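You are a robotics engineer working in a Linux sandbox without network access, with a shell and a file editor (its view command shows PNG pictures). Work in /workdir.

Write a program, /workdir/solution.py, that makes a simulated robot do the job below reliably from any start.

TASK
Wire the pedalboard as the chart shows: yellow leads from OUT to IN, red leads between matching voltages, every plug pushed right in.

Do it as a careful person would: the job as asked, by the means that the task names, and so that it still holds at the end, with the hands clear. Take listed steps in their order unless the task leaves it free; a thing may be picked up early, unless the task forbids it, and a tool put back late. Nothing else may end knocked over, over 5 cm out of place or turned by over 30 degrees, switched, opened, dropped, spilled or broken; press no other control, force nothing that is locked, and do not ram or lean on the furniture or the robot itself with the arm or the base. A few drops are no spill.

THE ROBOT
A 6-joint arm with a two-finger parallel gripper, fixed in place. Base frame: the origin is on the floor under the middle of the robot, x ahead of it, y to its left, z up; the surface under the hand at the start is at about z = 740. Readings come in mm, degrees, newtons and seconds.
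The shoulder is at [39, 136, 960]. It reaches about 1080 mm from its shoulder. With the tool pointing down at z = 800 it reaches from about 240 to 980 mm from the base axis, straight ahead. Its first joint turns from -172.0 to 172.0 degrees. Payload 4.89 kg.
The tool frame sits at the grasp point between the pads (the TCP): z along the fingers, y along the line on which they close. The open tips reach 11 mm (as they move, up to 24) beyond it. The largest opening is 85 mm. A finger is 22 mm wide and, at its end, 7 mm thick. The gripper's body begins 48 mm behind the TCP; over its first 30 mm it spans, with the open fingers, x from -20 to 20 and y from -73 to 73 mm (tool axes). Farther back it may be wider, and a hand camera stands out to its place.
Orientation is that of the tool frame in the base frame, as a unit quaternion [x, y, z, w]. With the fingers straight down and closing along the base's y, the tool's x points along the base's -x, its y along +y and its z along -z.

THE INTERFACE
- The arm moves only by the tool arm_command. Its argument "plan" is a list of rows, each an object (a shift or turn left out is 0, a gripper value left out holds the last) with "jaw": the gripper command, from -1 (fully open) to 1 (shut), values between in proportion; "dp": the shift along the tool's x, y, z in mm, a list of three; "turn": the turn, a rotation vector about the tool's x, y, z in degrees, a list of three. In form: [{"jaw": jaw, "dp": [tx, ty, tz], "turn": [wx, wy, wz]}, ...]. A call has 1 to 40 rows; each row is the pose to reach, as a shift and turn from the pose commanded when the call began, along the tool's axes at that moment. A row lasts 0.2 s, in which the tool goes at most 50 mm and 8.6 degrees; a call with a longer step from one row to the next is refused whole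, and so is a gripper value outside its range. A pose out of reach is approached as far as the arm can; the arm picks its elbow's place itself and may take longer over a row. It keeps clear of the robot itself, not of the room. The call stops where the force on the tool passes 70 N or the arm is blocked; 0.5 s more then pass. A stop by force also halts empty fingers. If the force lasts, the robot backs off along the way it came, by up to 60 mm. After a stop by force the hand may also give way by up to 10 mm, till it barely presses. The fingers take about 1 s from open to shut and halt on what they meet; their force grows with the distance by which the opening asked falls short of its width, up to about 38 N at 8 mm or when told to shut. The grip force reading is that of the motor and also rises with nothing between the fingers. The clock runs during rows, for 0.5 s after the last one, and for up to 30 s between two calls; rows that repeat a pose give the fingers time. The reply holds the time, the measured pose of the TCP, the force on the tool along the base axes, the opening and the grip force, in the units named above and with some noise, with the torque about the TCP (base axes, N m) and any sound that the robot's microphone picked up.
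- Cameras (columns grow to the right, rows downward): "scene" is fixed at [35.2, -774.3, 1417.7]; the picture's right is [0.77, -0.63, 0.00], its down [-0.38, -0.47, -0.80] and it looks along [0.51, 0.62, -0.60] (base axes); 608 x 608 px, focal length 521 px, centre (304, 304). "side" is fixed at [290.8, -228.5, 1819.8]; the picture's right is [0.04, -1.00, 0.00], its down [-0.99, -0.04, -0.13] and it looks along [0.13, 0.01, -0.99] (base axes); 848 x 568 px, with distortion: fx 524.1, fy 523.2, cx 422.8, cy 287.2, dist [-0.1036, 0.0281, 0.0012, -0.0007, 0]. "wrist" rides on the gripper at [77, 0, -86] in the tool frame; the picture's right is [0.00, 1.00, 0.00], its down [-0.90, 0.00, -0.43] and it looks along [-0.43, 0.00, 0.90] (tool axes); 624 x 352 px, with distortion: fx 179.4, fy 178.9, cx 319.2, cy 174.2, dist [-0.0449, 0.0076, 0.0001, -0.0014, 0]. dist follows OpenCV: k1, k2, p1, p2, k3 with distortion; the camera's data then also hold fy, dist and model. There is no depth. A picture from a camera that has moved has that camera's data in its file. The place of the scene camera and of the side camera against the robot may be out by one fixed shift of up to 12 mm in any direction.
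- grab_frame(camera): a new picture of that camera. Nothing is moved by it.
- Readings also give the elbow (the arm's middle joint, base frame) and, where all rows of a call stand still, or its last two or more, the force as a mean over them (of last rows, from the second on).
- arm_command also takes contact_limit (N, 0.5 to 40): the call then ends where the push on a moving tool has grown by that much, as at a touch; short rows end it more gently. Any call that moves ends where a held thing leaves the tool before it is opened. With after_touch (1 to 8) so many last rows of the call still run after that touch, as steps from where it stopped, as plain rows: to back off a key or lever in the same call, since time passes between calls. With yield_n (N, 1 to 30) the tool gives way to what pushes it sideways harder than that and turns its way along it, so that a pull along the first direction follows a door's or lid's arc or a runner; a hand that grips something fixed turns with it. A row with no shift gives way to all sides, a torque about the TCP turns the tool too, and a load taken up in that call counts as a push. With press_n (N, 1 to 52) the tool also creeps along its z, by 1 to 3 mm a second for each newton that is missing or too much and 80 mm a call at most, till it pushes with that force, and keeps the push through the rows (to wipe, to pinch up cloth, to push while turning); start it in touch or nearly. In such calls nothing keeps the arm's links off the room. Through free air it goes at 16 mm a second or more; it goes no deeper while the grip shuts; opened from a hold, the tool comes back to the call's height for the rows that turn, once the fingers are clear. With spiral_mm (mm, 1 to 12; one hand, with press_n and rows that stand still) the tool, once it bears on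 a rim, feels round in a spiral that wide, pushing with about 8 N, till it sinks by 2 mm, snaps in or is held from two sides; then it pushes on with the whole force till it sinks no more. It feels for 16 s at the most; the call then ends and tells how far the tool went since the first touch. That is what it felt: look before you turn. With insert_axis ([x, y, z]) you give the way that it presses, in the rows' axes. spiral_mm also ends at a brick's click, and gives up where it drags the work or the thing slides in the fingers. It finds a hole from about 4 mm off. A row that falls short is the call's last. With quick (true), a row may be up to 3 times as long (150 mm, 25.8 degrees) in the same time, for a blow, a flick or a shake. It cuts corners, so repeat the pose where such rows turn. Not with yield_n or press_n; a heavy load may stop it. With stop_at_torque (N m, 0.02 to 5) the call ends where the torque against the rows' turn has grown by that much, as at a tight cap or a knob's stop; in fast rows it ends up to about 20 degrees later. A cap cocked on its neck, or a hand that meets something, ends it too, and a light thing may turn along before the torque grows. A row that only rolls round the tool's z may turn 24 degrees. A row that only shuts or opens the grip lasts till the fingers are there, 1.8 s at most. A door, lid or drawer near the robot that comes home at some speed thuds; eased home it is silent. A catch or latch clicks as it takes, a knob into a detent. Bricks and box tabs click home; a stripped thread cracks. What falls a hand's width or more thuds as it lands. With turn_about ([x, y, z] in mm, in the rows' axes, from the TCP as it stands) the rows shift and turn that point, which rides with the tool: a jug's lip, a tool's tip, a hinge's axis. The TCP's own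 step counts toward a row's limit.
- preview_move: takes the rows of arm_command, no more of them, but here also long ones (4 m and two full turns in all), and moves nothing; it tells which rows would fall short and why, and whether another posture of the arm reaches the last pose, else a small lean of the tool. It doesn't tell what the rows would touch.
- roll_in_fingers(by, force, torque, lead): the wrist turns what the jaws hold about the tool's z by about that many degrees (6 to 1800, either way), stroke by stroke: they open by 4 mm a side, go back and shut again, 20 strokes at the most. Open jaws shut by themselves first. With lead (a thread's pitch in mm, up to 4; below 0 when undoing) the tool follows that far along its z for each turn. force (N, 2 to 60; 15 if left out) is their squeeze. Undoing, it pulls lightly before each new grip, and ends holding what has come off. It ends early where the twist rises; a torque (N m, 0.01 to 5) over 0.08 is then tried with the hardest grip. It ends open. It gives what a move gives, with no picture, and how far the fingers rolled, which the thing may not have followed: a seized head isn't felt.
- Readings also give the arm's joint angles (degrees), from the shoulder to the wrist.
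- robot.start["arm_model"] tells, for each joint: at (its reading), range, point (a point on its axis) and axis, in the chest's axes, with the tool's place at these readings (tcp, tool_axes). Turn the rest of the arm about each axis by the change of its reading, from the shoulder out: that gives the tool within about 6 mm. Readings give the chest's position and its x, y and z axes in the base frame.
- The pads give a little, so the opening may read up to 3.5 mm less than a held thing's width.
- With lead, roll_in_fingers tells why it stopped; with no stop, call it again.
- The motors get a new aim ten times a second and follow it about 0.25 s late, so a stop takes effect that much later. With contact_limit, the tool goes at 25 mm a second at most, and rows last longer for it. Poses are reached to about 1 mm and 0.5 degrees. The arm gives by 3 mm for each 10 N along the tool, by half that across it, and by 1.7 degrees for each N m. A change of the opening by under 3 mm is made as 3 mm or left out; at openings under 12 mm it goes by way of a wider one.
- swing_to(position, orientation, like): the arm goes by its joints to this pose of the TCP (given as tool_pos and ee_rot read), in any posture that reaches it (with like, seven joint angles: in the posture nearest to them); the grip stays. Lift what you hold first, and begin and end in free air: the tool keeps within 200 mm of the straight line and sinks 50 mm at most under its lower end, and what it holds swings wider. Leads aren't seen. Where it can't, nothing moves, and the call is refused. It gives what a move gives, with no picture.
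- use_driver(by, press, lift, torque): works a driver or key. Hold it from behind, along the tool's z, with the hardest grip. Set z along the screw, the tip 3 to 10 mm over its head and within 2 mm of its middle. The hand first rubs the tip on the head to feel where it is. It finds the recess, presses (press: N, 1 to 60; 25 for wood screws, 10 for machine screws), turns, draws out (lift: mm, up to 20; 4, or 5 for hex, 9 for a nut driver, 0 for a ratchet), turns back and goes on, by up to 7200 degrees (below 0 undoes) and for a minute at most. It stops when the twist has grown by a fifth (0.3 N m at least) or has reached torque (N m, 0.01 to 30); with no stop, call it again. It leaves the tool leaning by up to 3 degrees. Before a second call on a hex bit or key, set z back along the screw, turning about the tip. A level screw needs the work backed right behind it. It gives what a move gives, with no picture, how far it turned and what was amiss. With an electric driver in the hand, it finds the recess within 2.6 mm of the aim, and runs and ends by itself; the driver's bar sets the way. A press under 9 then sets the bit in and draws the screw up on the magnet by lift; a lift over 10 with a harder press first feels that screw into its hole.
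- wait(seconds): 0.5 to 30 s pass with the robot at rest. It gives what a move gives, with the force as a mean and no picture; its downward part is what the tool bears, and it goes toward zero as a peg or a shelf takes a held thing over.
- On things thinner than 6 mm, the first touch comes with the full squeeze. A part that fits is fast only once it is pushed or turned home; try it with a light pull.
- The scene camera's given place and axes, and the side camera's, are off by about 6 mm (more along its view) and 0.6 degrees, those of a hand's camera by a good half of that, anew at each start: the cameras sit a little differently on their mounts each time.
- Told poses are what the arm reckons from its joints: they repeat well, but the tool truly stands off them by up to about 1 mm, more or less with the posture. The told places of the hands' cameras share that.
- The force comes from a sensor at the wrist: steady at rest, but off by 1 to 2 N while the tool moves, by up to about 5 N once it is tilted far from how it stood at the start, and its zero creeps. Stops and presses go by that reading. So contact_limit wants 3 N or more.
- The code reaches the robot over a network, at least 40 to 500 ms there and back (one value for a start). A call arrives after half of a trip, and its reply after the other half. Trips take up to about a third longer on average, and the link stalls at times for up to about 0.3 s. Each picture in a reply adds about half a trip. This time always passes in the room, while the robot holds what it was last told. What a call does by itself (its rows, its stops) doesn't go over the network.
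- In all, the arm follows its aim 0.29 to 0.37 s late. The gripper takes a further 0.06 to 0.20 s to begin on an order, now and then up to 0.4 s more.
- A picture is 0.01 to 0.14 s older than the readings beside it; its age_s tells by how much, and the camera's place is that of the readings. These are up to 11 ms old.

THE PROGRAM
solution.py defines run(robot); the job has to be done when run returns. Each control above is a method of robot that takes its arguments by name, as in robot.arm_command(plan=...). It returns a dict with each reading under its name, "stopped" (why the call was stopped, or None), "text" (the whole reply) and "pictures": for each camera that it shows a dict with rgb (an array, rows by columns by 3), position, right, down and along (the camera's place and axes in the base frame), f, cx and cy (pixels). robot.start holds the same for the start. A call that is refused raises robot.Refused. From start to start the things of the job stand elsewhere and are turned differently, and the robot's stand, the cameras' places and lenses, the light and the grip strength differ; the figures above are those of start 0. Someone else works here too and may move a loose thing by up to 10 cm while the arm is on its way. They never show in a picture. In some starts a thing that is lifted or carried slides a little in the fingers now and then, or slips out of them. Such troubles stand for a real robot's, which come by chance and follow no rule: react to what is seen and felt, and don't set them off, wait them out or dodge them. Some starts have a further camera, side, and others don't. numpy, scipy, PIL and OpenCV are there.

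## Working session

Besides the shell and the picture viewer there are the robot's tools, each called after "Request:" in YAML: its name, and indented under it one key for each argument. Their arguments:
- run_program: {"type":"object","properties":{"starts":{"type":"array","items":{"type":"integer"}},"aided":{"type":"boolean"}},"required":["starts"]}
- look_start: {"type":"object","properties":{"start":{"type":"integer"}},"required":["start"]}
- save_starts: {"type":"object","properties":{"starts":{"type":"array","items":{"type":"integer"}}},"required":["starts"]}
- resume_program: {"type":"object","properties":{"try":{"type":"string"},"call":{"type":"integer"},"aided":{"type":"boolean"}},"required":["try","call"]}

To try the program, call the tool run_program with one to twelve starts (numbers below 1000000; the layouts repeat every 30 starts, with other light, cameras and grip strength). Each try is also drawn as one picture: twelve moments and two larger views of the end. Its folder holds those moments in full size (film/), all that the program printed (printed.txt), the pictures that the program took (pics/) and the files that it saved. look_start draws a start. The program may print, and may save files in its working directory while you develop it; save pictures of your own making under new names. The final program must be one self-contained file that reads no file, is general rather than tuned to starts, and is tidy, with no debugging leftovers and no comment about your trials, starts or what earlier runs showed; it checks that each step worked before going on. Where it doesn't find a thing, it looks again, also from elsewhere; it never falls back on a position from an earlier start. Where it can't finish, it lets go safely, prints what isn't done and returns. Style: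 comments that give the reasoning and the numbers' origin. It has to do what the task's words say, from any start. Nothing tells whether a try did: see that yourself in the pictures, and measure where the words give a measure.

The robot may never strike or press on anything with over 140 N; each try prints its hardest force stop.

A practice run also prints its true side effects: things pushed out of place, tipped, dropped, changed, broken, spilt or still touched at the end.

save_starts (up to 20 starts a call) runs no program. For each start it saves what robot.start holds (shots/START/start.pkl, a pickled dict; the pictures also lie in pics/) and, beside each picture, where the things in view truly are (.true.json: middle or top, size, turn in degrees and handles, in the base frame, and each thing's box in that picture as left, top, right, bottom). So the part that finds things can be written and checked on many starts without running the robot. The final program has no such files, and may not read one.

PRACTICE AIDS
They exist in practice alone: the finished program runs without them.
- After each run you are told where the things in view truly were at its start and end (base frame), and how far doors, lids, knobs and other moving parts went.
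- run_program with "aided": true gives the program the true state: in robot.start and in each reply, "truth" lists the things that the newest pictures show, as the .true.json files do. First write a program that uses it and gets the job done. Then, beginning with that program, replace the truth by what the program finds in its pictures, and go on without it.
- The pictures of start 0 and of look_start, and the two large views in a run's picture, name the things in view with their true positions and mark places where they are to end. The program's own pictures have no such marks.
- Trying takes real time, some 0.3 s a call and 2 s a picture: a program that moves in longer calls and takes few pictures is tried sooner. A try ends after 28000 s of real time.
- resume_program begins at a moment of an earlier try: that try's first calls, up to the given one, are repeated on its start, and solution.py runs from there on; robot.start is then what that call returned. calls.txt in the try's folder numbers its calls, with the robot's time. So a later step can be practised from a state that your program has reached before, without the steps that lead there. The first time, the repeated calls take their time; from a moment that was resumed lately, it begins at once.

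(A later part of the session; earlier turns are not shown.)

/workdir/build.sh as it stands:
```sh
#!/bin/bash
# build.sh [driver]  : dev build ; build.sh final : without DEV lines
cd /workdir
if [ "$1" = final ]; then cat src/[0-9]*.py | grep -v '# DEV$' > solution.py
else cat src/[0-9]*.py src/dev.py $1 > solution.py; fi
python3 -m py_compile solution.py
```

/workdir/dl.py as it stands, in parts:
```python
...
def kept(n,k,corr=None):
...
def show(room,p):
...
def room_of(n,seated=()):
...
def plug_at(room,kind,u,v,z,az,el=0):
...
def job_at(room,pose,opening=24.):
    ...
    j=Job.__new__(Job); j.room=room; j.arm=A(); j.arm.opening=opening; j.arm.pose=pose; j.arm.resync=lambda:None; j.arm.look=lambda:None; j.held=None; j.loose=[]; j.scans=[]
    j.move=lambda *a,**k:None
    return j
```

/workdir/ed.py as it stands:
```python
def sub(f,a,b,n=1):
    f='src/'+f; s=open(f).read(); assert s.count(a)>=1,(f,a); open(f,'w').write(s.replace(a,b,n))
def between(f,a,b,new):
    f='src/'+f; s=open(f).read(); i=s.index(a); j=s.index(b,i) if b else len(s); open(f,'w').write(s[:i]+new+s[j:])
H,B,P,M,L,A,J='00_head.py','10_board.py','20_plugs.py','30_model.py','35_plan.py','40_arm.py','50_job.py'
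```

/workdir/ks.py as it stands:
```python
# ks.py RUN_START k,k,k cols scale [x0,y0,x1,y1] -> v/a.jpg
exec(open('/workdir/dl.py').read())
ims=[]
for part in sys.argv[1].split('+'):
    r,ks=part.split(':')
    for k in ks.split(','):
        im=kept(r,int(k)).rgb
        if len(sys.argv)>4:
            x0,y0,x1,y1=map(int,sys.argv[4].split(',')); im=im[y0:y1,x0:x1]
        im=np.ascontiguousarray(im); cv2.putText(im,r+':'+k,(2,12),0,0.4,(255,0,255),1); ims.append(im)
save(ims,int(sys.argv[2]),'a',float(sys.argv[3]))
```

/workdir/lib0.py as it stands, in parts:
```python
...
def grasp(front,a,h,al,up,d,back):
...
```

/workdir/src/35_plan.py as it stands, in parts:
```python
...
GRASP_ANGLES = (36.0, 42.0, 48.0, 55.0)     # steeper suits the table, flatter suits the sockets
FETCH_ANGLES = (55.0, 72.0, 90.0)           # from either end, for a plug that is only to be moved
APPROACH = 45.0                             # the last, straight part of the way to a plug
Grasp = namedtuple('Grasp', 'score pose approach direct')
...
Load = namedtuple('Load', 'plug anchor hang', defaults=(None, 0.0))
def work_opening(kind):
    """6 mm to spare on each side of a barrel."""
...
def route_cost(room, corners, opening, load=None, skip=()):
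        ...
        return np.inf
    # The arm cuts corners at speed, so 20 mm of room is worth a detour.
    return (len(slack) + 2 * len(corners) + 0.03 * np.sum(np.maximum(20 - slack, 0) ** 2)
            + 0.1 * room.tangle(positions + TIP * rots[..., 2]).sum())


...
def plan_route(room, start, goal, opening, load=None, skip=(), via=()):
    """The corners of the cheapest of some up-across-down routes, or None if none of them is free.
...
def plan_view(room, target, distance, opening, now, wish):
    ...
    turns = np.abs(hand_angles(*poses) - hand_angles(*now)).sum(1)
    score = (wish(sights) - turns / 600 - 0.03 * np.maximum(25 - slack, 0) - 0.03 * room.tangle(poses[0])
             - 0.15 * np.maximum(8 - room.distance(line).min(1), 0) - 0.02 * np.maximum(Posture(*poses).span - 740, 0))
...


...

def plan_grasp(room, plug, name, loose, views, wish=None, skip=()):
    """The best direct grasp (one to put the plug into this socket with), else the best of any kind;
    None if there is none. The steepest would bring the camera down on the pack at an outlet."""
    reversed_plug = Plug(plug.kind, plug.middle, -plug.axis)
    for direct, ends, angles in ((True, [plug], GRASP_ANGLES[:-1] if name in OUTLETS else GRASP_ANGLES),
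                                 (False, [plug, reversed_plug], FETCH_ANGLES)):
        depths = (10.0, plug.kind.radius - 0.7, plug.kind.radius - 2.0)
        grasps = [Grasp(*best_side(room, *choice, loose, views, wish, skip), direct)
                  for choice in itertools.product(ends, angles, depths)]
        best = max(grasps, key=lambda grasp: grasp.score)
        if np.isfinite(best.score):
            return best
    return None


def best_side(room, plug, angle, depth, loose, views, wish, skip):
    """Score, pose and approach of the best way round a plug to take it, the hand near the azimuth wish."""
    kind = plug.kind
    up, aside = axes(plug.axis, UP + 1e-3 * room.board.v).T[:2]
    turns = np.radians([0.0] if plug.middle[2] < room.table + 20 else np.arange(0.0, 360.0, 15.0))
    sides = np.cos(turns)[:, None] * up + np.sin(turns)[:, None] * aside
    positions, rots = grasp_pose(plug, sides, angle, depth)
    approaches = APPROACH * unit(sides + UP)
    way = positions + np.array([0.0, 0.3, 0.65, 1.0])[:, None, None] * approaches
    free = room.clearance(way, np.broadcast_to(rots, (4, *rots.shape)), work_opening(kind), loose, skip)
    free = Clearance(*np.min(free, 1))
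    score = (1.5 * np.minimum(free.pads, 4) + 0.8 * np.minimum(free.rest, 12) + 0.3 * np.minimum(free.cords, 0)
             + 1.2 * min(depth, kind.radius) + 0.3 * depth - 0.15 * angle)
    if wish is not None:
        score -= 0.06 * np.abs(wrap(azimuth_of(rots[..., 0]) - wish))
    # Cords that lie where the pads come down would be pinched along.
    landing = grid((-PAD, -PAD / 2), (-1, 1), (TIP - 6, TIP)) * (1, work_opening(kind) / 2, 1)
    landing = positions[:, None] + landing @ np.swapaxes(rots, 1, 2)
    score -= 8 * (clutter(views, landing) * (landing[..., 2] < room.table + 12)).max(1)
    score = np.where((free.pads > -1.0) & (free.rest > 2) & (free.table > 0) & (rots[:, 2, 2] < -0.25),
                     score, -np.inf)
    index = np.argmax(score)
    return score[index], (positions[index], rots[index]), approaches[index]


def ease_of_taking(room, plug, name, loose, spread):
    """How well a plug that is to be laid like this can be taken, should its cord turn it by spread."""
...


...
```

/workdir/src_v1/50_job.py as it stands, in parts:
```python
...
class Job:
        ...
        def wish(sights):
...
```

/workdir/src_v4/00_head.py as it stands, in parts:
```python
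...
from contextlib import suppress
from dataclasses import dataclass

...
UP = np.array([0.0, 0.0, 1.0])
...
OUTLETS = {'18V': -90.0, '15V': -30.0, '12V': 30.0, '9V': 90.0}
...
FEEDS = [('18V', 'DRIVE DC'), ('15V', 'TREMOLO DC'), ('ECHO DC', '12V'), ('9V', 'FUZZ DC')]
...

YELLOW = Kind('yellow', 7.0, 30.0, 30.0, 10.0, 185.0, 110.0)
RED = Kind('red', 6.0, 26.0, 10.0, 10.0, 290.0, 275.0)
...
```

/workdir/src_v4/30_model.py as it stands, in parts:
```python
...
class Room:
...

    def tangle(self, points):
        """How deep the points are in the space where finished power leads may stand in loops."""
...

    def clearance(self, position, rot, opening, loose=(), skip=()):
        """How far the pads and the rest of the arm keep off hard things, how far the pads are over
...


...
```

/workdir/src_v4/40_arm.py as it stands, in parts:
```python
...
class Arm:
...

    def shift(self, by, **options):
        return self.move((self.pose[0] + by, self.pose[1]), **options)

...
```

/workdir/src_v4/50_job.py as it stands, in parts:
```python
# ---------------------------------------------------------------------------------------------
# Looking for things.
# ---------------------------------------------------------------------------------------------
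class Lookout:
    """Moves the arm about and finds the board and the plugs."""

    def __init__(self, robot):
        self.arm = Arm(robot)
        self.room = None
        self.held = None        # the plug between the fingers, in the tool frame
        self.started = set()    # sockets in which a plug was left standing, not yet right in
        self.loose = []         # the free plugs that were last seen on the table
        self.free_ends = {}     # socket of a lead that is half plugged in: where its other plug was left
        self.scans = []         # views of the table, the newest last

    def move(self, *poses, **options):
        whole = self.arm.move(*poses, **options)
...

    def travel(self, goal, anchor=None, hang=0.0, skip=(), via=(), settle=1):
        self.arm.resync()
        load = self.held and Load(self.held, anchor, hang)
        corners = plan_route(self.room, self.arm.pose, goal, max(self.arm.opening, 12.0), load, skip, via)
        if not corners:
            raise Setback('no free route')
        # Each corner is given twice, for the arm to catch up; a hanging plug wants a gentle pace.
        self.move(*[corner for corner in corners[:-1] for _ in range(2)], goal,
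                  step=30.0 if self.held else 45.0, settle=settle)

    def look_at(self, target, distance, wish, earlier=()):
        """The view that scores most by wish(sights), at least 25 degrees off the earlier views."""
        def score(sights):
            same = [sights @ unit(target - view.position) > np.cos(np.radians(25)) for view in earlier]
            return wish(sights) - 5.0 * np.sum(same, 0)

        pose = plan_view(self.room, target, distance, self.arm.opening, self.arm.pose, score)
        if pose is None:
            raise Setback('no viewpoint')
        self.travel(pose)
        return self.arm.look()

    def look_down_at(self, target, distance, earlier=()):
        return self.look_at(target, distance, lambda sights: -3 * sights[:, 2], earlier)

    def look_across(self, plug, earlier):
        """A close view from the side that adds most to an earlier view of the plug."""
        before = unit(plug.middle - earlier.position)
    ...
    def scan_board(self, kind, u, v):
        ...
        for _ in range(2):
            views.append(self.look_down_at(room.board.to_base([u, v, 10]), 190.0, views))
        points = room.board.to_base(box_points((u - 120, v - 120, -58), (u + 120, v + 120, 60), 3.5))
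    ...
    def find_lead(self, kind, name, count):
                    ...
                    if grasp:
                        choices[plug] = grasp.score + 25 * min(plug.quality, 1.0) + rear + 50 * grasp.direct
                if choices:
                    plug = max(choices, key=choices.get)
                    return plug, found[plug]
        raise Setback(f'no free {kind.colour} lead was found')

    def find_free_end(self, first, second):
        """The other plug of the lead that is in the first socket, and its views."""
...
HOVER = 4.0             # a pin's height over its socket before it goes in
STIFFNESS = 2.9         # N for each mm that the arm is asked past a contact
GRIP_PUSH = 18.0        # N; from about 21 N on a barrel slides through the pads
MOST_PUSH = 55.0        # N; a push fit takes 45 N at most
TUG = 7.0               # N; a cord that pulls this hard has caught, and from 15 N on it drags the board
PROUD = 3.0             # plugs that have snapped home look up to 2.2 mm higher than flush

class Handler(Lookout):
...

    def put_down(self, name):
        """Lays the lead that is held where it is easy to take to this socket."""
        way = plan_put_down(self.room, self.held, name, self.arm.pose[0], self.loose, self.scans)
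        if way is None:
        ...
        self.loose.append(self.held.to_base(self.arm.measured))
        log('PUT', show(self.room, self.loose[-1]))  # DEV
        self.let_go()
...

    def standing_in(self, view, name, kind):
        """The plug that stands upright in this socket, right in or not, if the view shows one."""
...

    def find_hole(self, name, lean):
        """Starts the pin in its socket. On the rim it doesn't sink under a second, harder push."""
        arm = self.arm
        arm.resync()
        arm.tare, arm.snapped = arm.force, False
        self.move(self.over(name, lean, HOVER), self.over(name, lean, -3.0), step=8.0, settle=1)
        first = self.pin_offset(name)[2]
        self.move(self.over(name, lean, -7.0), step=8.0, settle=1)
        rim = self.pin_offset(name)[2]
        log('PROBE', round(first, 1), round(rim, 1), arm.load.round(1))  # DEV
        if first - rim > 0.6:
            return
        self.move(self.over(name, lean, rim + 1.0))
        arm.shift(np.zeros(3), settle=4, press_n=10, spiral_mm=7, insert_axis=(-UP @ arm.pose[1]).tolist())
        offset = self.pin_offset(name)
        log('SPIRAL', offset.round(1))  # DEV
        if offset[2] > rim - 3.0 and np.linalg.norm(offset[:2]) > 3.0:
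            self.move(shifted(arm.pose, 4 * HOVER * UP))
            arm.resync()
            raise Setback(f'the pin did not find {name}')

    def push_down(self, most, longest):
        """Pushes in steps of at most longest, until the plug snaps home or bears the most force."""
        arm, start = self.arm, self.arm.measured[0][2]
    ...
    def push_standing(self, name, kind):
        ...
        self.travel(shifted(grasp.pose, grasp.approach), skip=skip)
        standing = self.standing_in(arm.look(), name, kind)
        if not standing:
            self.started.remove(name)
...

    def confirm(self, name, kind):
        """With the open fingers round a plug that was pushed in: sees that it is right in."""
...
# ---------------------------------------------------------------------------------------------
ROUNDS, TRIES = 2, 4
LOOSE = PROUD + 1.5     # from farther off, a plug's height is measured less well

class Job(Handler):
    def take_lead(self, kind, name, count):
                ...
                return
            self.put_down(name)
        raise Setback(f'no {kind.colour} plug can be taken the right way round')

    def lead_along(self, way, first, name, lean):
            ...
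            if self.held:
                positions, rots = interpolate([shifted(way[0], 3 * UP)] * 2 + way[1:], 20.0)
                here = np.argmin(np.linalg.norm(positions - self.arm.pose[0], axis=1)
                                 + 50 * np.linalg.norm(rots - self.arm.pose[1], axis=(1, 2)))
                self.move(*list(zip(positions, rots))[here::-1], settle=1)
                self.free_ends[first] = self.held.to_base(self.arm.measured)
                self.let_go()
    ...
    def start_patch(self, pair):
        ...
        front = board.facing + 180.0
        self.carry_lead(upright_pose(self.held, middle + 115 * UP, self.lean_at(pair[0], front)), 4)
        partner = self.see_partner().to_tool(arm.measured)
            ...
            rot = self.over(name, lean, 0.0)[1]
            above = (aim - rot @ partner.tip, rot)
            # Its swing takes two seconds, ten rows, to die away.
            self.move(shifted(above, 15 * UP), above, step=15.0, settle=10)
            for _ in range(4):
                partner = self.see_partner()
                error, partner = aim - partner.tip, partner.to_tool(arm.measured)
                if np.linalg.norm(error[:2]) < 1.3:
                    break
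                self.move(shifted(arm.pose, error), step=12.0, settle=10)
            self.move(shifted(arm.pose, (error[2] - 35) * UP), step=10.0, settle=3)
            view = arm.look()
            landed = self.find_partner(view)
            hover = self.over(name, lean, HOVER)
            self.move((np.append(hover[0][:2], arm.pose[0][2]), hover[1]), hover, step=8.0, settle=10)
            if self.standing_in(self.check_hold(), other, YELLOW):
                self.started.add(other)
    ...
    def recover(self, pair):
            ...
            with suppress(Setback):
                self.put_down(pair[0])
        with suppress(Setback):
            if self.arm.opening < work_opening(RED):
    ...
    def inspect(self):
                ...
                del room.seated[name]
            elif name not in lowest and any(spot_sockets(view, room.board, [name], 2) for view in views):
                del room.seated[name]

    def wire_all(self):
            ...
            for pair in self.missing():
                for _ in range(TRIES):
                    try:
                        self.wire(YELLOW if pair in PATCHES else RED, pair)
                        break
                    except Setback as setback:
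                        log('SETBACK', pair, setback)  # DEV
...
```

```bash
cd /workdir && python3 lg.py 21_45 86 130 -s | cut -c1-170 | head -50; python3 ks.py 21_45:85,86,90,94 2 1
```

```text
k86 c312 STANDING TREMOLO DC -9.375 -1.7 0.3
k86 c313 SETBACK (15V, TREMOLO DC) the plug is not home in TREMOLO DC
k89 c321 BOARD AT [-0.3 -0.   0. ] 0.19 14 [1.6 6.7 0. ]
k90 c323 STANDING TREMOLO DC -5.875 -0.2 0.64
k90 c323 GRASP 20.4 [182. -36.   0.] 36.0 True
k90 c325 SETBACK (15V, TREMOLO DC) something is in the way
k91 c327 RESYNC [-0.1  0.1  0. ]
k93 c331 BOARD AT [0.2 0.  0. ] -0.06 14 [ 2.5 -4.   0. ]
k94 c333 STANDING TREMOLO DC -5.125 -0.2 0.79
k94 c333 GRASP 20.4 [182. -36.   0.] 36.0 True
k94 c335 SETBACK (15V, TREMOLO DC) something is in the way
k95 c337 RESYNC [0. 0. 0.]
k97 c341 BOARD AT [ 0.3 -0.1  0. ] -0.08 14 [ 2.4 -1.2  0. ]
k98 c343 STANDING TREMOLO DC -5.625 -0.4 0.7
k98 c343 GRASP 20.4 [182. -36.   0.] 36.0 True
k98 c345 SETBACK (15V, TREMOLO DC) something is in the way
k99 c347 RESYNC [-0.1  0.   0.4]
k101 c351 BOARD AT [0.4 0.  0. ] -0.05 13 [ 2.3 -5.4  0. ]
k102 c353 SCAN red -308 -105 [(-283 -173 -59.5 az279 el0 q1.02), (-335 -78 -59.5 az257 el0 q1.02), (-290 -132 -59.5 az279 el0 q1.02), (-325 -38 -59.5 az257 el0 q0.89)]
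k103 c355 SCAN red -340 -40 [(-290 -132 -59.5 az279 el0 q1.03), (-335 -78 -59.5 az256 el0 q1.02), (-325 -37 -59.5 az257 el0 q1.01), (-283 -173 -59.5 az278 el0 q0.78)]
k104 c357 FIT 2 (-335 -78 -60.7 az256 el1 q1.03)
k105 c359 FIT 3 (-335 -79 -60.4 az256 el1 q1.03)
k105 c359 GRASP 10.1 [259.  54.  -0.] 36.0 True err [-0.7  0.5  0.3] at [-334.  -79.  -60.] tilt 90
k105 c362 LAY (-366 120 -59.5 az60 el0 q1.00)
k106 c365 HOLD 0.625 true: out -0.6 up -1.4 tilt 1
k106 c367 PROBE -2.3 -4.0 [ 0.1 -0.2  6.3]
k106 c368 PUSH 4.4 [-2.2 -0.6  7.6] True
k106 c369 PUSH 4.8 [-0.4 -1.6 15.7] True
k107 c373 STANDING ECHO DC -0.625 0.2 1.03 err [-0.3 -0.3  0.5] at [-158.    0.   13.] tilt 1
k108 c376 SCAN red -366 120 [(-352 170 -59.5 az53 el0 q1.01)]
k109 c378 FIT 2 (-351 170 -60.7 az54 el-1 q0.98)
k110 c381 FIT 3 (-351 170 -60.4 az54 el-1 q0.99)
k110 c381 GRASP 13.2 [56. 48.  0.] 42.0 True err [0.5 0.9 0.3] at [-351.  169.  -60.] tilt 90
k111 c393 HOLD -0.375 true: out -1.4 up 0.8 tilt 1
k111 c395 PROBE -1.8 -3.9 [-0.9  0.9  7.5]
k111 c396 PUSH 3.2 [-1.4  1.2 12.2] False
k111 c397 PUSH 5.5 [-1.6  1.5 13.1] True
k111 c398 PUSH 5.6 [-1.6  0.3 18.9] True
k112 c402 STANDING 12V -0.625 -1.0 0.98 err [ 0.2  0.5 -0.5] at [30. 77. 14.] tilt 3
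k113 c405 SCAN red -299 -115 [(-290 -133 -59.5 az280 el0 q1.02), (-283 -174 -59.5 az279 el0 q1.01)]
k114 c407 SCAN red -340 -40 [(-289 -132 -59.5 az280 el0 q1.03), (-283 -173 -59.5 az279 el0 q1.02)]
k115 c409 FIT 2 (-290 -133 -60.6 az279 el1 q1.02)
k116 c411 FIT 3 (-289 -133 -60.4 az279 el1 q1.01)
k116 c411 GRASP 10.1 [282.  54.  -0.] 36.0 True err [-0.4 -0.5  0.3] at [-289. -133.  -60.] tilt 90
k116 c414 LAY (-80 247 -59.5 az45 el0 q1.00)
k117 c417 HOLD 0.125 true: out -0.6 up -0.4 tilt 1
k117 c419 PROBE -1.7 -3.7 [ 0.6 -2.   7.2]
k117 c420 PUSH 3.9 [ 0.2 -1.2  9.5] True
k117 c421 PUSH 5.4 [-0.7 -0.6 14.3] True
k117 c422 PUSH 5.5 [-1.3  0.2 19. ] True
(704, 1248, 3)
```

View /workdir/v/a.jpg

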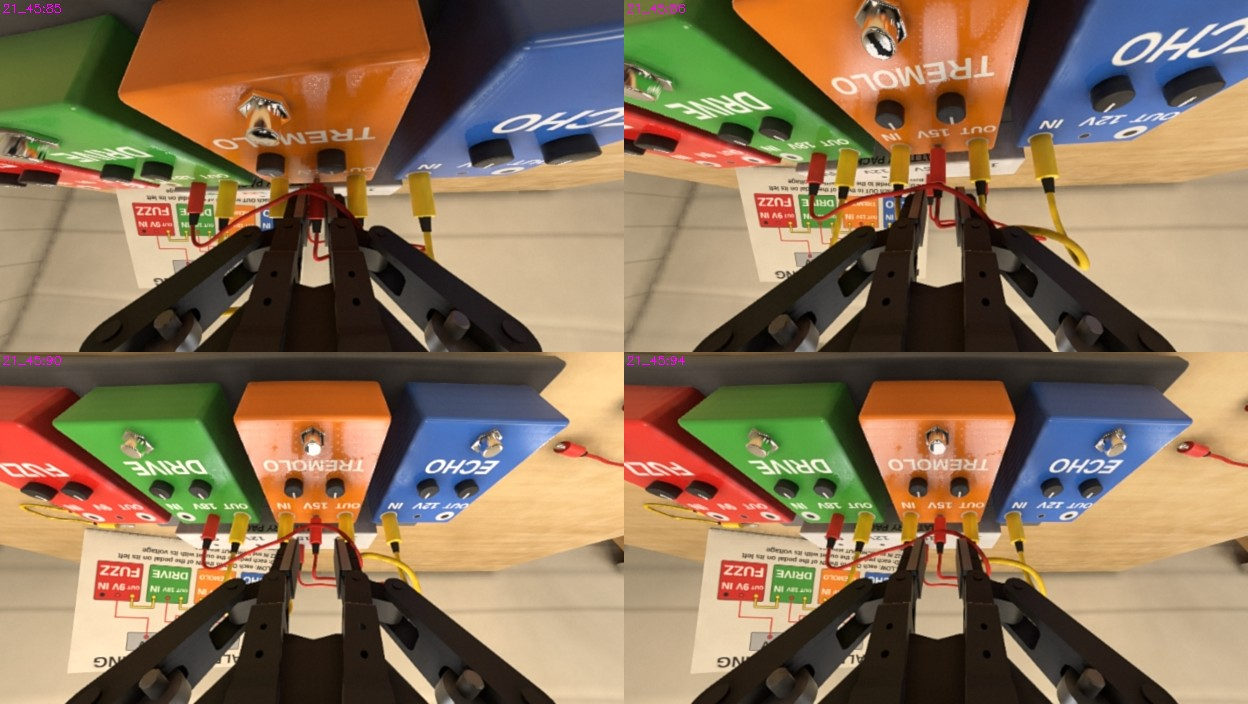

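```bash
cd /workdir && cat > e1.py <<'EOF'
from ed import *
sub(H,'from dataclasses import dataclass','from dataclasses import dataclass, replace')
sub(H,"185.0, 110.0)","185.0, 125.0)")

# ---- model: tangle for poses
between(M,'    def tangle(self, points):','    def clearance(','''    def tangle(self, positions, rots):
        """How deep the fingertips or the camera are in the space where finished power leads may
        stand in loops: up to 90 mm round the line that runs 70 mm over their two sockets."""
        points = np.stack([positions + TIP * rots[..., 2], positions + rots @ CAMERA])
        depth = np.zeros(positions.shape[:-1])
        for pair in FEEDS:
            if all(name in self.seated for name in pair):
                ends = [self.board.socket(name) + 70 * UP for name in pair]
                depth = np.maximum(depth, 90 - segment_distance(points, *ends).min(0))
        return depth

''')
sub(L,'''    # The arm cuts corners at speed, so 20 mm of room is worth a detour.
    return (len(slack) + 2 * len(corners) + 0.03 * np.sum(np.maximum(20 - slack, 0) ** 2)
            + 0.1 * room.tangle(positions + TIP * rots[..., 2]).sum())
''','''    # The arm cuts corners at speed, so 20 mm of room is worth a detour. Loops of cord catch on
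    # fingers that go across, far less on those that go up or down.
    across = np.linalg.norm(np.diff((positions + TIP * rots[..., 2])[:, :2], axis=0), axis=1)
    return (len(slack) + 2 * len(corners) + 0.03 * np.sum(np.maximum(20 - slack, 0) ** 2)
            + 0.04 * (across + 1) @ room.tangle(positions, rots)[1:])
''')
sub(L,'0.03 * room.tangle(poses[0])','0.04 * room.tangle(*poses)')

# ---- grasps between close neighbours
between(L,'def plan_grasp(','def ease_of_taking(','''def plan_grasp(room, plug, name, loose, views, wish=None, skip=()):
    """The best direct grasp (one to put the plug into this socket with), else the best of any kind;
    None if there is none. The steepest would bring the camera down on the pack at an outlet.

    Where a loose plug lies too close, a finger is wedged in between: half of its thickness on a
    barrel's round flank rolls that aside. For this the hand goes off the middle.
    """
    reversed_plug = Plug(plug.kind, plug.middle, -plug.axis)
    spacings = [(loose, (0.0,))]
    near = [other for other in loose if np.linalg.norm(other.middle - plug.middle) < 70]
    if near:
        thinned = [replace(other, kind=replace(other.kind, radius=other.kind.radius - 3.5)) for other in loose]
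        spacings.append((thinned, (-9.0, -7.0, -5.0, -3.0, 0.0, 3.0, 5.0, 7.0, 9.0)))
    depths = (10.0, plug.kind.radius - 0.7, plug.kind.radius - 2.0)
    for direct, ends, angles in ((True, [plug], GRASP_ANGLES[:-1] if name in OUTLETS else GRASP_ANGLES),
                                 (False, [plug, reversed_plug], FETCH_ANGLES)):
        for spacing in spacings:
            grasps = [Grasp(*best_side(room, *choice, *spacing, views, wish, skip), direct)
                      for choice in itertools.product(ends, angles, depths)]
            best = max(grasps, key=lambda grasp: grasp.score)
            if np.isfinite(best.score):
                return best
    return None


def best_side(room, plug, angle, depth, loose, offsets, views, wish, skip):
    """Score, pose and approach of the best way round a plug to take it, with the hand off its
    middle by one of the offsets, and near the azimuth wish."""
    kind = plug.kind
    up, aside = axes(plug.axis, UP + 1e-3 * room.board.v).T[:2]
    turns = [0.0] if plug.middle[2] < room.table + 20 else np.radians(np.arange(0.0, 360.0, 15.0))
    turns, off = grid(turns, offsets).T
    sides = np.cos(turns)[:, None] * up + np.sin(turns)[:, None] * aside
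    positions, rots = grasp_pose(plug, sides, angle, depth)
    positions = positions + off[:, None] * rots[..., 1]
    approaches = APPROACH * unit(sides + UP)
    way = positions + np.array([0.0, 0.3, 0.65, 1.0])[:, None, None] * approaches
    free = room.clearance(way, np.broadcast_to(rots, (4, *rots.shape)), work_opening(kind), loose, skip)
    free = Clearance(*np.min(free, 1))
    score = (1.5 * np.minimum(free.pads, 4) + 0.8 * np.minimum(free.rest, 12) + 0.3 * np.minimum(free.cords, 0)
             + 1.2 * min(depth, kind.radius) + 0.3 * depth - 0.15 * angle)
    if len(offsets) > 1:
        score -= 10 + 0.2 * np.abs(off) + 1.6 * np.maximum(np.abs(off) - 5.5, 0)
    if wish is not None:
        score -= 0.06 * np.abs(wrap(azimuth_of(rots[..., 0]) - wish))
    # Cords that lie where the pads come down would be pinched along.
    landing = grid((-PAD, -PAD / 2), (-1, 1), (TIP - 6, TIP)) * (1, work_opening(kind) / 2, 1)
    landing = positions[:, None] + landing @ np.swapaxes(rots, 1, 2)
    if len(offsets) == 1:
        score -= 8 * (clutter(views, landing) * (landing[..., 2] < room.table + 12)).max(1)
    score = np.where((free.pads > -1.0) & (free.rest > 2) & (free.table > 0) & (rots[:, 2, 2] < -0.25),
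                     score, -np.inf)
    index = np.argmax(score)
    return score[index], (positions[index], rots[index]), approaches[index]


''')
sub(L,'''    if len(offsets) > 1:
        score -= 10 + 0.2 * np.abs(off) + 1.6 * np.maximum(np.abs(off) - 5.5, 0)
    if wish is not None:
        score -= 0.06 * np.abs(wrap(azimuth_of(rots[..., 0]) - wish))
    # Cords that lie where the pads come down would be pinched along.
    landing = grid((-PAD, -PAD / 2), (-1, 1), (TIP - 6, TIP)) * (1, work_opening(kind) / 2, 1)
    landing = positions[:, None] + landing @ np.swapaxes(rots, 1, 2)
    if len(offsets) == 1:
        score -= 8''','''    if wish is not None:
        score -= 0.06 * np.abs(wrap(azimuth_of(rots[..., 0]) - wish))
    if off.any():       # from 5.5 mm on, a finger comes down on the flank of this plug too
        score -= 10 + 0.2 * np.abs(off) + 1.6 * np.maximum(np.abs(off) - 5.5, 0)
    else:               # cords that lie where the pads come down would be pinched along
        landing = grid((-PAD, -PAD / 2), (-1, 1), (TIP - 6, TIP)) * (1, work_opening(kind) / 2, 1)
        landing = positions[:, None] + landing @ np.swapaxes(rots, 1, 2)
        score -= 8''')
sub(L,'''    near = [other for other in loose if np.linalg.norm(other.middle - plug.middle) < 70]
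    if near:
''','''    if any(np.linalg.norm(other.middle - plug.middle) < 70 for other in loose):
''')

# ---- travel among finished cords
between(J,'    def travel(self,','    def look_at(','''    def travel(self, goal, anchor=None, hang=0.0, skip=(), via=(), settle=1):
        self.arm.resync()
        start, load = self.arm.pose, self.held and Load(self.held, anchor, hang)
        corners = plan_route(self.room, start, goal, max(self.arm.opening, 12.0), load, skip, via)
        if not corners:
            raise Setback('no free route')
        # Each corner is given twice, for the arm to catch up; a hanging plug wants a gentle pace.
        way = [start, *[corner for corner in corners[:-1] for _ in range(2)], *[goal] * (1 + settle)]
        positions, rots = interpolate(way, 30.0 if self.held else 45.0)
        inside = self.room.tangle(positions, rots) > 0
        inside |= np.append(self.room.tangle(*start) > 0, inside[:-1])
        for wary, rows in itertools.groupby(zip(inside, positions, rots), key=lambda row: row[0]):
            try:
                self.move(*[row[1:] for row in rows], step=46.0, **{'contact_limit': SNAG} if wary else {})
            except Setback:
                if wary:
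                    self.retrace(way)
                raise

    def retrace(self, way):
        """From where the tool has stopped on a way, back to its beginning."""
        positions, rots = interpolate([way[0], *way], 20.0)
        here = np.argmin(np.linalg.norm(positions - self.arm.pose[0], axis=1)
                         + 50 * np.linalg.norm(rots - self.arm.pose[1], axis=(1, 2)))
        self.move(*list(zip(positions, rots))[here::-1], settle=1)

''')
sub(J,'''                positions, rots = interpolate([shifted(way[0], 3 * UP)] * 2 + way[1:], 20.0)
                here = np.argmin(np.linalg.norm(positions - self.arm.pose[0], axis=1)
                                 + 50 * np.linalg.norm(rots - self.arm.pose[1], axis=(1, 2)))
                self.move(*list(zip(positions, rots))[here::-1], settle=1)
''','''                self.retrace([shifted(way[0], 3 * UP), *way[1:]])
''')
sub(J,"TUG = 7.0               # N; a cord that pulls this hard has caught, and from 15 N on it drags the board\n","")
sub(J,'''# ---------------------------------------------------------------------------------------------
class Lookout:''','''# ---------------------------------------------------------------------------------------------
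# From 15 N on a cord drags the board. The force reading drifts by up to 5 N as the hand tilts.
TUG = 7.0               # N; the cord of a held plug has caught
SNAG = 12.0             # N; the hand has run into a cord


class Lookout:''')
sub(J,'views.append(self.look_down_at(room.board.to_base([u, v, 10]), 190.0, views))',
 '''# From farther off once there are loops of cord to keep the fingers out of.
            distance = 240.0 if any(name in room.seated for name in OUTLETS) else 190.0
            views.append(self.look_down_at(room.board.to_base([u, v, 10]), distance, views))''')
EOF
python3 e1.py && grep -n "distance = 240" -B6 -A4 src/50_job.py
```

```text
142-
143-    def scan_board(self, kind, u, v):
144-        """The same for a part of the board, where a plug may lie or lean any way, so it takes two views."""
145-        room, views = self.room, []
146-        for _ in range(2):
147-            # From farther off once there are loops of cord to keep the fingers out of.
148:            distance = 240.0 if any(name in room.seated for name in OUTLETS) else 190.0
149-            views.append(self.look_down_at(room.board.to_base([u, v, 10]), distance, views))
150-        points = room.board.to_base(box_points((u - 120, v - 120, -58), (u + 120, v + 120, 60), 3.5))
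151-        points = points[blob_response(views, kind, points) > 0.2]
152-        plugs = [plug for plug in find_plugs(views, kind, points[room.distance(points) > 3], False, 4)
```

```bash
cd /workdir && cat > e2.py <<'EOF'
from ed import *
sub(J,'''            # From farther off once there are loops of cord to keep the fingers out of.
            distance = 240.0 if any(name in room.seated for name in OUTLETS) else 190.0
            views.append(self.look_down_at(room.board.to_base([u, v, 10]), distance, views))''',
'''            views.append(self.look_down_at(room.board.to_base([u, v, 10]), 235.0, views))''')
between(A,'    def move(self, *poses','    def shift(','''    def follow(self, positions, rots, **options):
        """Any number of rows. True if the arm got through them without a stop."""
        while len(positions):
            # A call takes 40 rows, and a row's turn is ambiguous from half a turn on.
            turned = Rotation.from_matrix(self.pose[1].T @ rots[:40]).magnitude() > np.radians(170)
            count = np.argmax(turned) if turned.any() else 40
            if not self.command(positions[:count], rots[:count], **options):
                return False
            positions, rots = positions[count:], rots[count:]
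        return True

    def move(self, *poses, step=45.0, turn=8.0, settle=0, **options):
        """Straight legs through the poses, and settle more rows at the last."""
        return self.follow(*interpolate([self.pose, *poses, *[poses[-1]] * settle], step, turn), **options)

''')
between(J,'    def move(self, *poses, **options):','    def travel(','''    def check(self, whole):
        """After a move: it has to have run to its end, and the plug has to be held still."""
        if self.held and self.arm.width < 2 * self.held.kind.radius - 4:
            self.held = None
            raise Setback('the plug slipped out of the fingers')
        if not whole:
            raise Setback(f'a move ended early ({self.arm.reading["stopped"]})')

    def move(self, *poses, **options):
        self.check(self.arm.move(*poses, **options))

''')
between(J,'        inside = self.room.tangle(positions, rots) > 0','    def retrace(','''        # Among loops of cord the hand feels its way.
        among = self.room.tangle(positions, rots) > 0
        among |= np.append(self.room.tangle(*start) > 0, among[:-1])
        for rows in np.split(np.arange(len(among)), np.flatnonzero(np.diff(among)) + 1):
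            if not among[rows[0]]:
                self.check(self.arm.follow(positions[rows], rots[rows]))
            elif not self.arm.follow(positions[rows], rots[rows], contact_limit=SNAG):
                self.retrace(way)
                raise Setback('the hand has run into a cord')

''')

# ---- standing_in with tilts
between(J,'    def standing_in(','    def find_hole(','''    def standing_in(self, view, name, kind, tilts=(0.0,)):
        """The plug that stands in this socket, right in or not, if the view shows one. One that is
        only started may lean to the side a little: tilts are the angles to try."""
        home, mouth = self.room.plug_in(name, kind), self.room.board.socket(name)
        across = unit(np.cross(UP, view.position - mouth))
        for tilt in np.radians(tilts):
            axis = np.sin(tilt) * across - np.cos(tilt) * UP
            plug = Plug(kind, mouth - kind.barrel / 2 * axis, axis)
            offset = axial_offset(view, plug, kind.pin + 4)
            if offset is not None:
                plug = plug.moved(offset * axis)
                fitted = fit_plug([view], plug, across[None], across[None])
                log('STANDING', name, round(np.degrees(tilt)), offset, ((fitted.tip - plug.tip) @ across).round(1), round(fitted.quality, 2), true_miss(self, plug))  # DEV
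                if offset > -0.88 * kind.pin and np.linalg.norm(fitted.tip - plug.tip) < 3:
                    return home.moved(-offset * UP)
        return None

''')
sub(J,'PROUD = 3.0 ','LEANS = (0.0, 6.0, -6.0, 12.0, -12.0)       # of a patch plug that stands loose in its jack\nPROUD = 3.0 ')

# ---- pecks
between(J,'    def find_hole(','    def push_down(','''    def find_hole(self, name, lean):
        """Starts the pin in its socket. On the rim it doesn't sink under a second, harder push.

        Then it tries next to that, first along the hand's lean, where the pads don't centre a plug.
        It is lifted for each try, as dragging it would turn it in the fingers.
        """
        arm = self.arm
        arm.resync()
        for along, aside in PECKS:
            off = along * heading(lean) + aside * heading(lean + 90.0)
            hover, touch, push = (shifted(self.over(name, lean, height), off) for height in (HOVER, -3.0, -7.0))
            arm.tare, arm.snapped = arm.force, False
            self.move(hover, touch, step=8.0, settle=1)
            before = arm.measured[0][2]
            self.move(push, step=8.0, settle=1)
            log('PROBE', along, aside, round(before - arm.measured[0][2], 1), self.pin_offset(name).round(1), arm.load.round(1))  # DEV
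            if before - arm.measured[0][2] > 0.6:
                return
            self.move(hover, step=8.0, settle=2)
            self.check_hold()
        raise Setback(f'the pin did not find {name}')

''')
sub(J,'STIFFNESS = 2.9 ','''PECKS = ((0, 0), (2.5, 0), (-2.5, 0), (0, 2.2), (0, -2.2), (5, 0), (-5, 0))     # a hole takes a pin 1.5 mm off
STIFFNESS = 2.9 ''')

# ---- confirm
sub(J,'''        self.held = None
        self.started.add(name)
        arm.grip(2 * kind.radius + 8)
        arm.resync()
        self.confirm(name, kind)
''','''        felt = self.room.plug_in(name, kind).moved((self.pin_offset(name)[2] + kind.pin) * UP)
        self.held = None
        self.started.add(name)
        arm.grip(2 * kind.radius + 8)
        arm.resync()
        self.confirm(name, felt)
''')
between(J,'    def confirm(','# -----------','''    def confirm(self, name, felt):
        """With the open fingers round a plug that was pushed in: sees that it is right in. Where a
        cord hides it, the place at which the fingers last felt it has to do."""
        arm, home, rot = self.arm, self.room.plug_in(name, felt.kind), self.arm.pose[1]
        # With the pads beside the boot, the camera sees all of the barrel.
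        beside_boot = (home.tail - 2 * UP - rot @ (PAD, 0, TIP), rot)
        for attempt in range(4):
            self.move(beside_boot, step=20.0, turn=5.0, settle=1)
            plug = self.standing_in(arm.look(), name, home.kind) or felt
            right_in = plug and (plug.middle - home.middle)[2] < PROUD and (arm.snapped or attempt > 0)
            if right_in or not plug or attempt == 3:
                break
            felt = self.press_home(plug)
        self.move(shifted(arm.pose, 10 * UP - 45 * rot[:, 2]))
        if not right_in:
            raise Setback(f'the plug is not home in {name}')
        self.started.remove(name)
        self.room.seated[name] = home.kind

    def press_home(self, plug):
        """Shut on the boot, the fingers bear on the barrel's shoulder, and can push with any force.

        They lean just enough for the cord to pass the palm, with their lower corners on the axis.
        Returns the plug as they leave it; None if they found no boot.
        """
        arm, opening, felt = self.arm, self.arm.opening, None
        rot, corner = hand_rotation(hand_angles(*arm.pose)[0], -20.0), (PAD - 1, 0, TIP)
        shoulder = plug.tail - plug.kind.boot * UP
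        self.move((shoulder + 3 * UP - rot @ corner, rot), step=10.0, turn=5.0, settle=2)
        arm.tare, arm.snapped = arm.force, False
        arm.grip(0.0)
        log('PRESS', arm.width)  # DEV
        if 4.5 < arm.width < 10:        # on the boot, not on the cord or the barrel
            self.push_down(MOST_PUSH, 4.0)
            felt = plug.moved((arm.measured[0] + rot @ corner - shoulder)[2] * UP)
            log('FELT', round(felt.face[2] - self.room.board.origin[2], 1))  # DEV
        arm.grip(opening)
        return felt


''')
sub(J,"standing = self.standing_in(arm.look(), name, kind)\n","standing = self.standing_in(arm.look(), name, kind, LEANS)\n")

# ---- inspect
sub(J,'''            elif name not in lowest and any(spot_sockets(view, room.board, [name], 2) for view in views):
                del room.seated[name]
''','''            elif name not in lowest and views and all(spot_sockets(view, room.board, [name], 2) for view in views):
                barrel = room.board.socket(name) + np.linspace(6, 22, 5)[:, None] * UP
                if clutter(views, barrel).mean() < 0.5:
                    del room.seated[name]
''')
sub(J,'ROUNDS, TRIES = 2, 4\n','ROUNDS, TRIES = 2, 6\nPATIENCE = 3600.0       # s; the job takes a third of this\n')
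sub(J,'''                for _ in range(TRIES):
                    try:
''','''                for _ in range(TRIES):
                    if self.arm.reading['time'] > PATIENCE:
                        return
                    try:
''')

# ---- which plug to take next
sub(J,"        self.scans = []         # views of the table, the newest last\n",
"        self.scans = []         # views of the table, the newest last\n        self.put = None         # the plug that was last put down, and a bonus for taking it again\n")
sub(J,'''                        choices[plug] = grasp.score + 25 * min(plug.quality, 1.0) + rear + 50 * grasp.direct
''','''                        choices[plug] = grasp.score + 25 * min(plug.quality, 1.0) + rear + 50 * grasp.direct
                if choices and self.put:
                    last, bonus = self.put
                    nearest = min(found, key=lambda plug: np.linalg.norm(plug.middle - last.middle))
                    if nearest in choices and np.linalg.norm(nearest.middle - last.middle) < 25:
                        choices[nearest] += bonus
''')
sub(J,'''    def put_down(self, name):
        """Lays the lead that is held where it is easy to take to this socket."""
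''','''    def put_down(self, name, bonus):
        """Lays the lead that is held where it is easy to take to this socket. The bonus counts for
        taking it by the same plug again."""
''')
sub(J,'''        log('PUT', show''','''        self.put = self.loose[-1], bonus
        log('PUT', show''')
sub(J,'''                return
            self.put_down(name)
''','''                self.put = None
                return
            self.put_down(name, 15.0)
''')
sub(J,'''                self.put_down(pair[0])
''','''                # By its other plug, a lead that hung badly may hang well.
                self.put_down(pair[0], -70.0)
''')
EOF
python3 e2.py && sed -n '/def find_partner/,/def finish_patch/p' src/50_job.py | head -5; python3 lg.py 21_37 0 40 | cut -c1-150 | head -50
```

```text
    def find_partner(self, view):
        """The other plug of the patch lead that is held upright. It hangs beside it, pin down."""
        held, rot = self.held.to_base(self.arm.measured), self.arm.measured[1]
        places = grid(np.arange(-80, 81, 2.5), np.arange(-70, 16, 2.5))
        places = places[np.abs(places[:, 0]) > 17]
k4 c8 CAL [ 614.6 -163.4  804.8] 1.1 [-1.9 -1.6 -1.  -0.3  0.4 -0.3] 53 0.1
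k5 c10 SCAN yellow 340 -40 [(327 -82 -58.5 az19 el0 q1.05), (305 -101 -58.5 az69 el0 q1.02), (306 102 -58.5 az94 el0 q0.99), (303 144 -58.5 az93 el0 q
k6 c12 SCAN yellow 340 130 [(307 42 -58.5 az79 el0 q1.03), (307 103 -58.5 az95 el0 q1.02), (300 5 -58.5 az77 el0 q1.01), (304 145 -58.5 az95 el0 q0.99
k7 c14 FIT 2 (299 5 -59.0 az79 el2 q1.01)
k8 c16 FIT 3 (299 5 -59.6 az77 el1 q1.00)
k8 c16 GRASP 11.6 [78. 54.  0.] 36.0 True err [-0.6 -0.7 -0.7] at [290.   8. -58.] tilt 90
k9 c21 PARTNER [-28.   8. -43.] (-141 6 87.0 az280 el-79 q1.04) err [-2.2  0.9 -3. ] at [-137.    6.   80.] tilt 11
k10 c23 PARTNER [-29.   3. -42.] (-136 -4 59.9 az291 el-79 q1.05) err [-1.  -1.8 -2.1] at [-133.   -1.   52.] tilt 11
k11 c25 PARTNER [-29.   4. -29.] (-135 -2 37.9 az289 el-81 q1.04) err [-0.7 -0.3 -1.1] at [-132.   -1.   29.] tilt 9
k14 c42 GRASP 21.6 [181. -36.   0.] 36.0 True err [-1.  -0.8 -1.6] at [-127.    1.   27.] tilt 1
k16 c58 SCAN yellow 310 21 [(327 -82 -58.5 az18 el0 q1.04), (305 -101 -58.5 az71 el0 q1.00), (307 103 -58.5 az95 el0 q0.98), (303 145 -58.5 az94 el0 q
k17 c60 FIT 2 (304 -100 -57.3 az67 el5 q0.89)
k18 c62 FIT 3 (304 -100 -57.4 az66 el6 q0.92)
k18 c62 GRASP 0.5 [67. 48.  0.] 48.0 True err [-0.6  0.1 -1.6] at [296. -96. -55.] tilt 97
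k19 c67 NO PARTNER (-33 25 121.7 az90 el-55 q0.00)
k19 c67 SETBACK (TREMOLO IN, DRIVE OUT) the leads other plug is not in sight
k20 c71 PUT (380 0 -56.6 az30 el-0 q1.00)
k23 c80 SCAN yellow 329 42 [(304 144 -58.5 az94 el0 q1.03), (307 103 -58.5 az94 el0 q1.00), (380 0 -58.5 az29 el0 q0.95), (426 2 -58.5 az328 el0 q0.88
k24 c82 FIT 2 (380 1 -57.9 az28 el5 q0.96)
k25 c84 FIT 3 (380 1 -58.2 az30 el6 q0.99)
k25 c84 GRASP 8.3 [31. 41.  0.] 55.0 True err [ 0.2 -0.4 -2.3] at [375.  10. -55.] tilt 96
k26 c89 NO PARTNER (-34 25 125.2 az90 el-58 q0.00)
k26 c89 SETBACK (TREMOLO IN, DRIVE OUT) the leads other plug is not in sight
k27 c94 PUT (320 1 -57.2 az0 el-0 q1.00)
k30 c103 SCAN yellow 339 62 [(307 103 -58.5 az94 el0 q1.03), (304 144 -58.5 az94 el0 q1.01), (321 -2 -58.5 az360 el0 q0.97)]
k31 c105 SCAN yellow 340 -40 [(360 -24 -58.5 az298 el0 q1.04), (320 -0 -58.5 az360 el0 q1.04), (307 102 -58.5 az93 el0 q1.03)]
k32 c107 FIT 2 (321 -1 -57.5 az0 el5 q0.96)
k33 c109 FIT 3 (321 -1 -57.4 az0 el6 q0.98)
k33 c109 GRASP 8.8 [ 1. 41.  0.] 55.0 True err [-0.3 -1.1 -1.6] at [321.  10. -55.] tilt 96
k34 c115 NO PARTNER (-35 31 123.3 az90 el-58 q0.00)
k34 c115 SETBACK (TREMOLO IN, DRIVE OUT) the leads other plug is not in sight
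k35 c120 PUT (440 0 -56.7 az360 el0 q1.00)
k38 c129 SCAN yellow 353 56 [(304 144 -58.5 az94 el0 q1.02), (481 -24 -58.5 az297 el0 q1.01), (307 102 -58.5 az95 el0 q0.99), (441 -2 -58.5 az356 el0 
k39 c132 FIT 2 (440 -1 -57.4 az359 el7 q1.03)
k40 c135 FIT 3 (440 -1 -57.4 az359 el7 q1.03)
k40 c135 GRASP 8.6 [ 0. 42. -0.] 55.0 True err [-0.3 -0.6 -1.3] at [441.   9. -55.] tilt 96
```

```bash
cd /workdir && cat > e3.py <<'EOF'
from ed import *
sub(J,'np.arange(-70, 16, 2.5)','np.arange(-110, 16, 2.5)')
sub(J,'middle + 115 * UP','middle + 145 * UP')
between(J,'''            above = (aim - rot @ partner.tip, rot)''','''            view = arm.look()
            landed''','''            above = (aim - rot @ partner.tip, rot)
            for _ in range(5):
                # It follows a hop better than a small step. Its swing takes ten rows to die away.
                self.move(shifted(above, 15 * UP), above, step=15.0, settle=10)
                partner = self.see_partner()
                error, partner = aim - partner.tip, partner.to_tool(arm.measured)
                if np.linalg.norm(error[:2]) < 1.3:
                    break
                above = shifted(above, error)
            self.move(shifted(arm.pose, (error[2] - 35) * UP), step=18.0, settle=3)
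''')
sub(J,"self.standing_in(self.check_hold(), other, YELLOW):","self.standing_in(self.check_hold(), other, YELLOW, LEANS):")
EOF
python3 e3.py && ./build.sh d_none.py && cat t16.py | head -40 && sed -n 1,40p t15.py
```

```text
# all B-drop checks: truth vs verdict
exec(open('dl.py').read())
log=lambda *a:None
rows=[]
for d in sorted(glob.glob('runs/021_start*')+glob.glob('runs/019_start*')):
    run='%d_%s'%(int(d[5:8]),d.split('start')[1]); room=room_of(run); L=open(d+'/log.txt').read().split('\n'); k=0; lastp=None
    for i,l in enumerate(L):
        m=re.match(r'   k(\d+)',l)
        if m: k=int(m[1])
        if l.startswith(('PARTNER','NO PARTNER')): lastp=k
        if l.startswith('STANDING') and lastp==k-1 and L[i-1].startswith('HOLD'):
            nxt=[x for x in L[i+1:i+12] if not x.startswith('   ')][0]
            ok=nxt.startswith(('PROBE','RESYNC'))
            v=kept(run,k); T=[t for t in v.d['truth'] if t['name']=='yellow patch plug']
            tcp=room.board.to_local(v.d['tool'][0]); pr=min(PATCHES,key=lambda p:abs((SOCKETS[p[0]][0]+SOCKETS[p[1]][0])/2-tcp[0]))
            other=max(pr,key=lambda n:abs(SOCKETS[n][0]-tcp[0]))
            if not T: continue
            t=min(T,key=lambda t:np.linalg.norm(t['centre']-room.board.socket(other)-30*UP)); c=room.board.to_local(t['centre'])-(*SOCKETS[other],0)
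            rows.append((run,k,other,c,t['tilt'],ok))
pickle.dump(rows,open('drops.pkl','wb'))
for r in rows:
    z=r[3][2]-35*np.cos(np.radians(r[4])); print(r[0],r[1],r[2][:1]+r[2][-2:],r[3].round(),r[4],'tip%.0f'%z,'IN' if z<-2 and np.hypot(*r[3][:2])<10 else '--','yes' if r[5] else 'no',end=' | ' if rows.index(r)%2==0 else '\n') if 0 else None
n=0
for r in rows:
    z=r[3][2]-35*np.cos(np.radians(r[4])); inn=z<-2 and np.hypot(*r[3][:2])<10
    if inn!=r[5]: print(r[0],r[1],r[2],r[3].round(),r[4],'tip%.0f'%z,r[5])
    n+=inn
print(len(rows),n); from collections import Counter; print(Counter(r[0] for r in rows))
print([ (round(r[3][2]-35),r[4]) for r in rows if r[5]])
# offline: random lying plugs: view -> across -> grasp -> carry
exec(open('dl.py').read())
import time
B=pickle.load(open('boards.pkl','rb')); rng=np.random.default_rng(int(sys.argv[1])); bad={}
class V: pass
for it in range(int(sys.argv[2])):
    s=rng.integers(30); o,f,co,cf=B[s]; o=o.copy(); o[2]=805.5; room=Room(Frame(o,f),Frame(co,cf)); b=room.board
    kind=RED if rng.random()<.65 else YELLOW; pair=(FEEDS if kind is RED else PATCHES)[rng.integers(4 if kind is RED else 3)]
    for nm in upto(pair[0]): room.seated[nm]=YELLOW if any(nm in p for p in PATCHES) else RED
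    side=-1 if kind is RED else 1
    p=plug_at(room,kind,side*rng.uniform(250,400),rng.uniform(-170,260 if kind is RED else 110),kind.radius-65.5,(270 if kind is RED else 90)+rng.uniform(-35,35))
    if room.distance(p.middle[None])[0]<60: continue
    j=job_at(room,(b.to_base([0,-60,200]),hand_rotation(180.,0.)),work_opening(kind))
    def move(*poses,**k): j.arm.pose=poses[-1]
    j.move=move
    def look():
        v=V(); v.position=j.arm.pose[0]+j.arm.pose[1]@CAMERA; return v
    j.arm.look=look; st='down'
    try:
        v=j.look_down_at(p.middle,240.); st='across'; j.look_across(p,v); st='grasp'
        g=plan_grasp(room,p,pair[0],[],[])
        if not g: raise Setback('nograsp')
        j.travel(shifted(g.pose,g.approach)); j.arm.pose=g.pose; j.held=p.to_tool(g.pose); j.arm.opening=0
        if not g.direct:
            st='fetch'; way=plan_put_down(room,j.held,pair[0],g.pose[0],[],[]); j.carry_lead(way[0],1)
        elif kind is YELLOW:
            st='carry'; j.carry_lead(upright_pose(j.held,(b.socket(pair[0])+b.socket(pair[1]))/2+115*UP,j.lean_at(pair[0],f+180)),1)
        else:
            st='lay'; laid=plan_laying(room,*pair,[],[],j.held)
            if not laid: raise Setback('nolay')
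            lean=j.lean_at(pair[0],azimuth_of(-laid.axis),60); way=plan_drag(room,j.held,laid,j.over(pair[0],lean,HOVER))
            if not way: raise Setback('nodrag')
            st='carry'; j.carry_lead(way[0],1)
        bad['ok']=bad.get('ok',0)+1
    except Setback as e:
        print(s,pair[0],st,e,show(room,p),'r%.0f'%np.linalg.norm((p.middle-SHOULDER)[:2]), '' if st in('down','across') or not g else hand_angles(*g.pose).round(),flush=True)
print(bad)
```

```bash
cd /workdir && python3 - <<'EOF'
import re
s=open('dl.py').read()
s=s.replace("    j.move=lambda *a,**k:None\n","    j.move=lambda *a,**k:None\n    j.slow=0\n    def follow(p,r,**o):\n        j.slow+=len(p)*bool(o); j.arm.pose=(p[-1],r[-1]); return True\n    j.arm.follow=follow; j.arm.width=13.; j.put=None\n")
open('dl.py','w').write(s)
s=open('t15.py').read().replace('115*UP','145*UP'); open('t15.py','w').write(s)
EOF
cat > t21.py <<'EOF'
exec(open('dl.py').read())
log=lambda *a:None
rows=pickle.load(open('drops.pkl','rb')); bad=0
for run,k,other,c,tilt,ok in rows:
    room=room_of(run); j=job_at(room,None); v=kept(run,k)
    z=c[2]-35*np.cos(np.radians(tilt)); inn=z<-2 and np.hypot(*c[:2])<10
    p=j.standing_in(v,other,YELLOW,LEANS)
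    if bool(p)!=inn: print(run,k,other,c.round(),tilt,ok,p and show(room,p)); bad+=1
print(len(rows),bad)
# close neighbours
B=pickle.load(open('boards.pkl','rb')); o,f,co,cf=B[14]; o=o.copy(); o[2]=805.5; room=Room(Frame(o,f),Frame(co,cf))
for kind,u,az,nm in ((RED,-320,270,'18V'),(YELLOW,320,90,'ECHO IN')):
  for gap in (12,14.5,17,20,23,25,28,31):
    a=plug_at(room,kind,u,0,kind.radius-65.5,az); b=plug_at(room,kind,u,gap,kind.radius-65.5,az)
    g=plan_grasp(room,a,nm,[b],[])
    print(kind.colour,gap,g and (round(g.score,1),g.direct,a.to_tool(g.pose).middle.round(1)))
EOF
python3 t21.py & python3 t15.py 5 100; wait
```

```text
5 ECHO DC grasp nograsp (-315 249 -59.5 az298 el0 q1.00) r944 
{'ok': 86}Traceback (most recent call last):
  File "/workdir/t21.py", line 7, in <module>
    p=j.standing_in(v,other,YELLOW,LEANS)
  File "<string>", line 1593, in standing_in
NameError: name 'true_miss' is not defined
```

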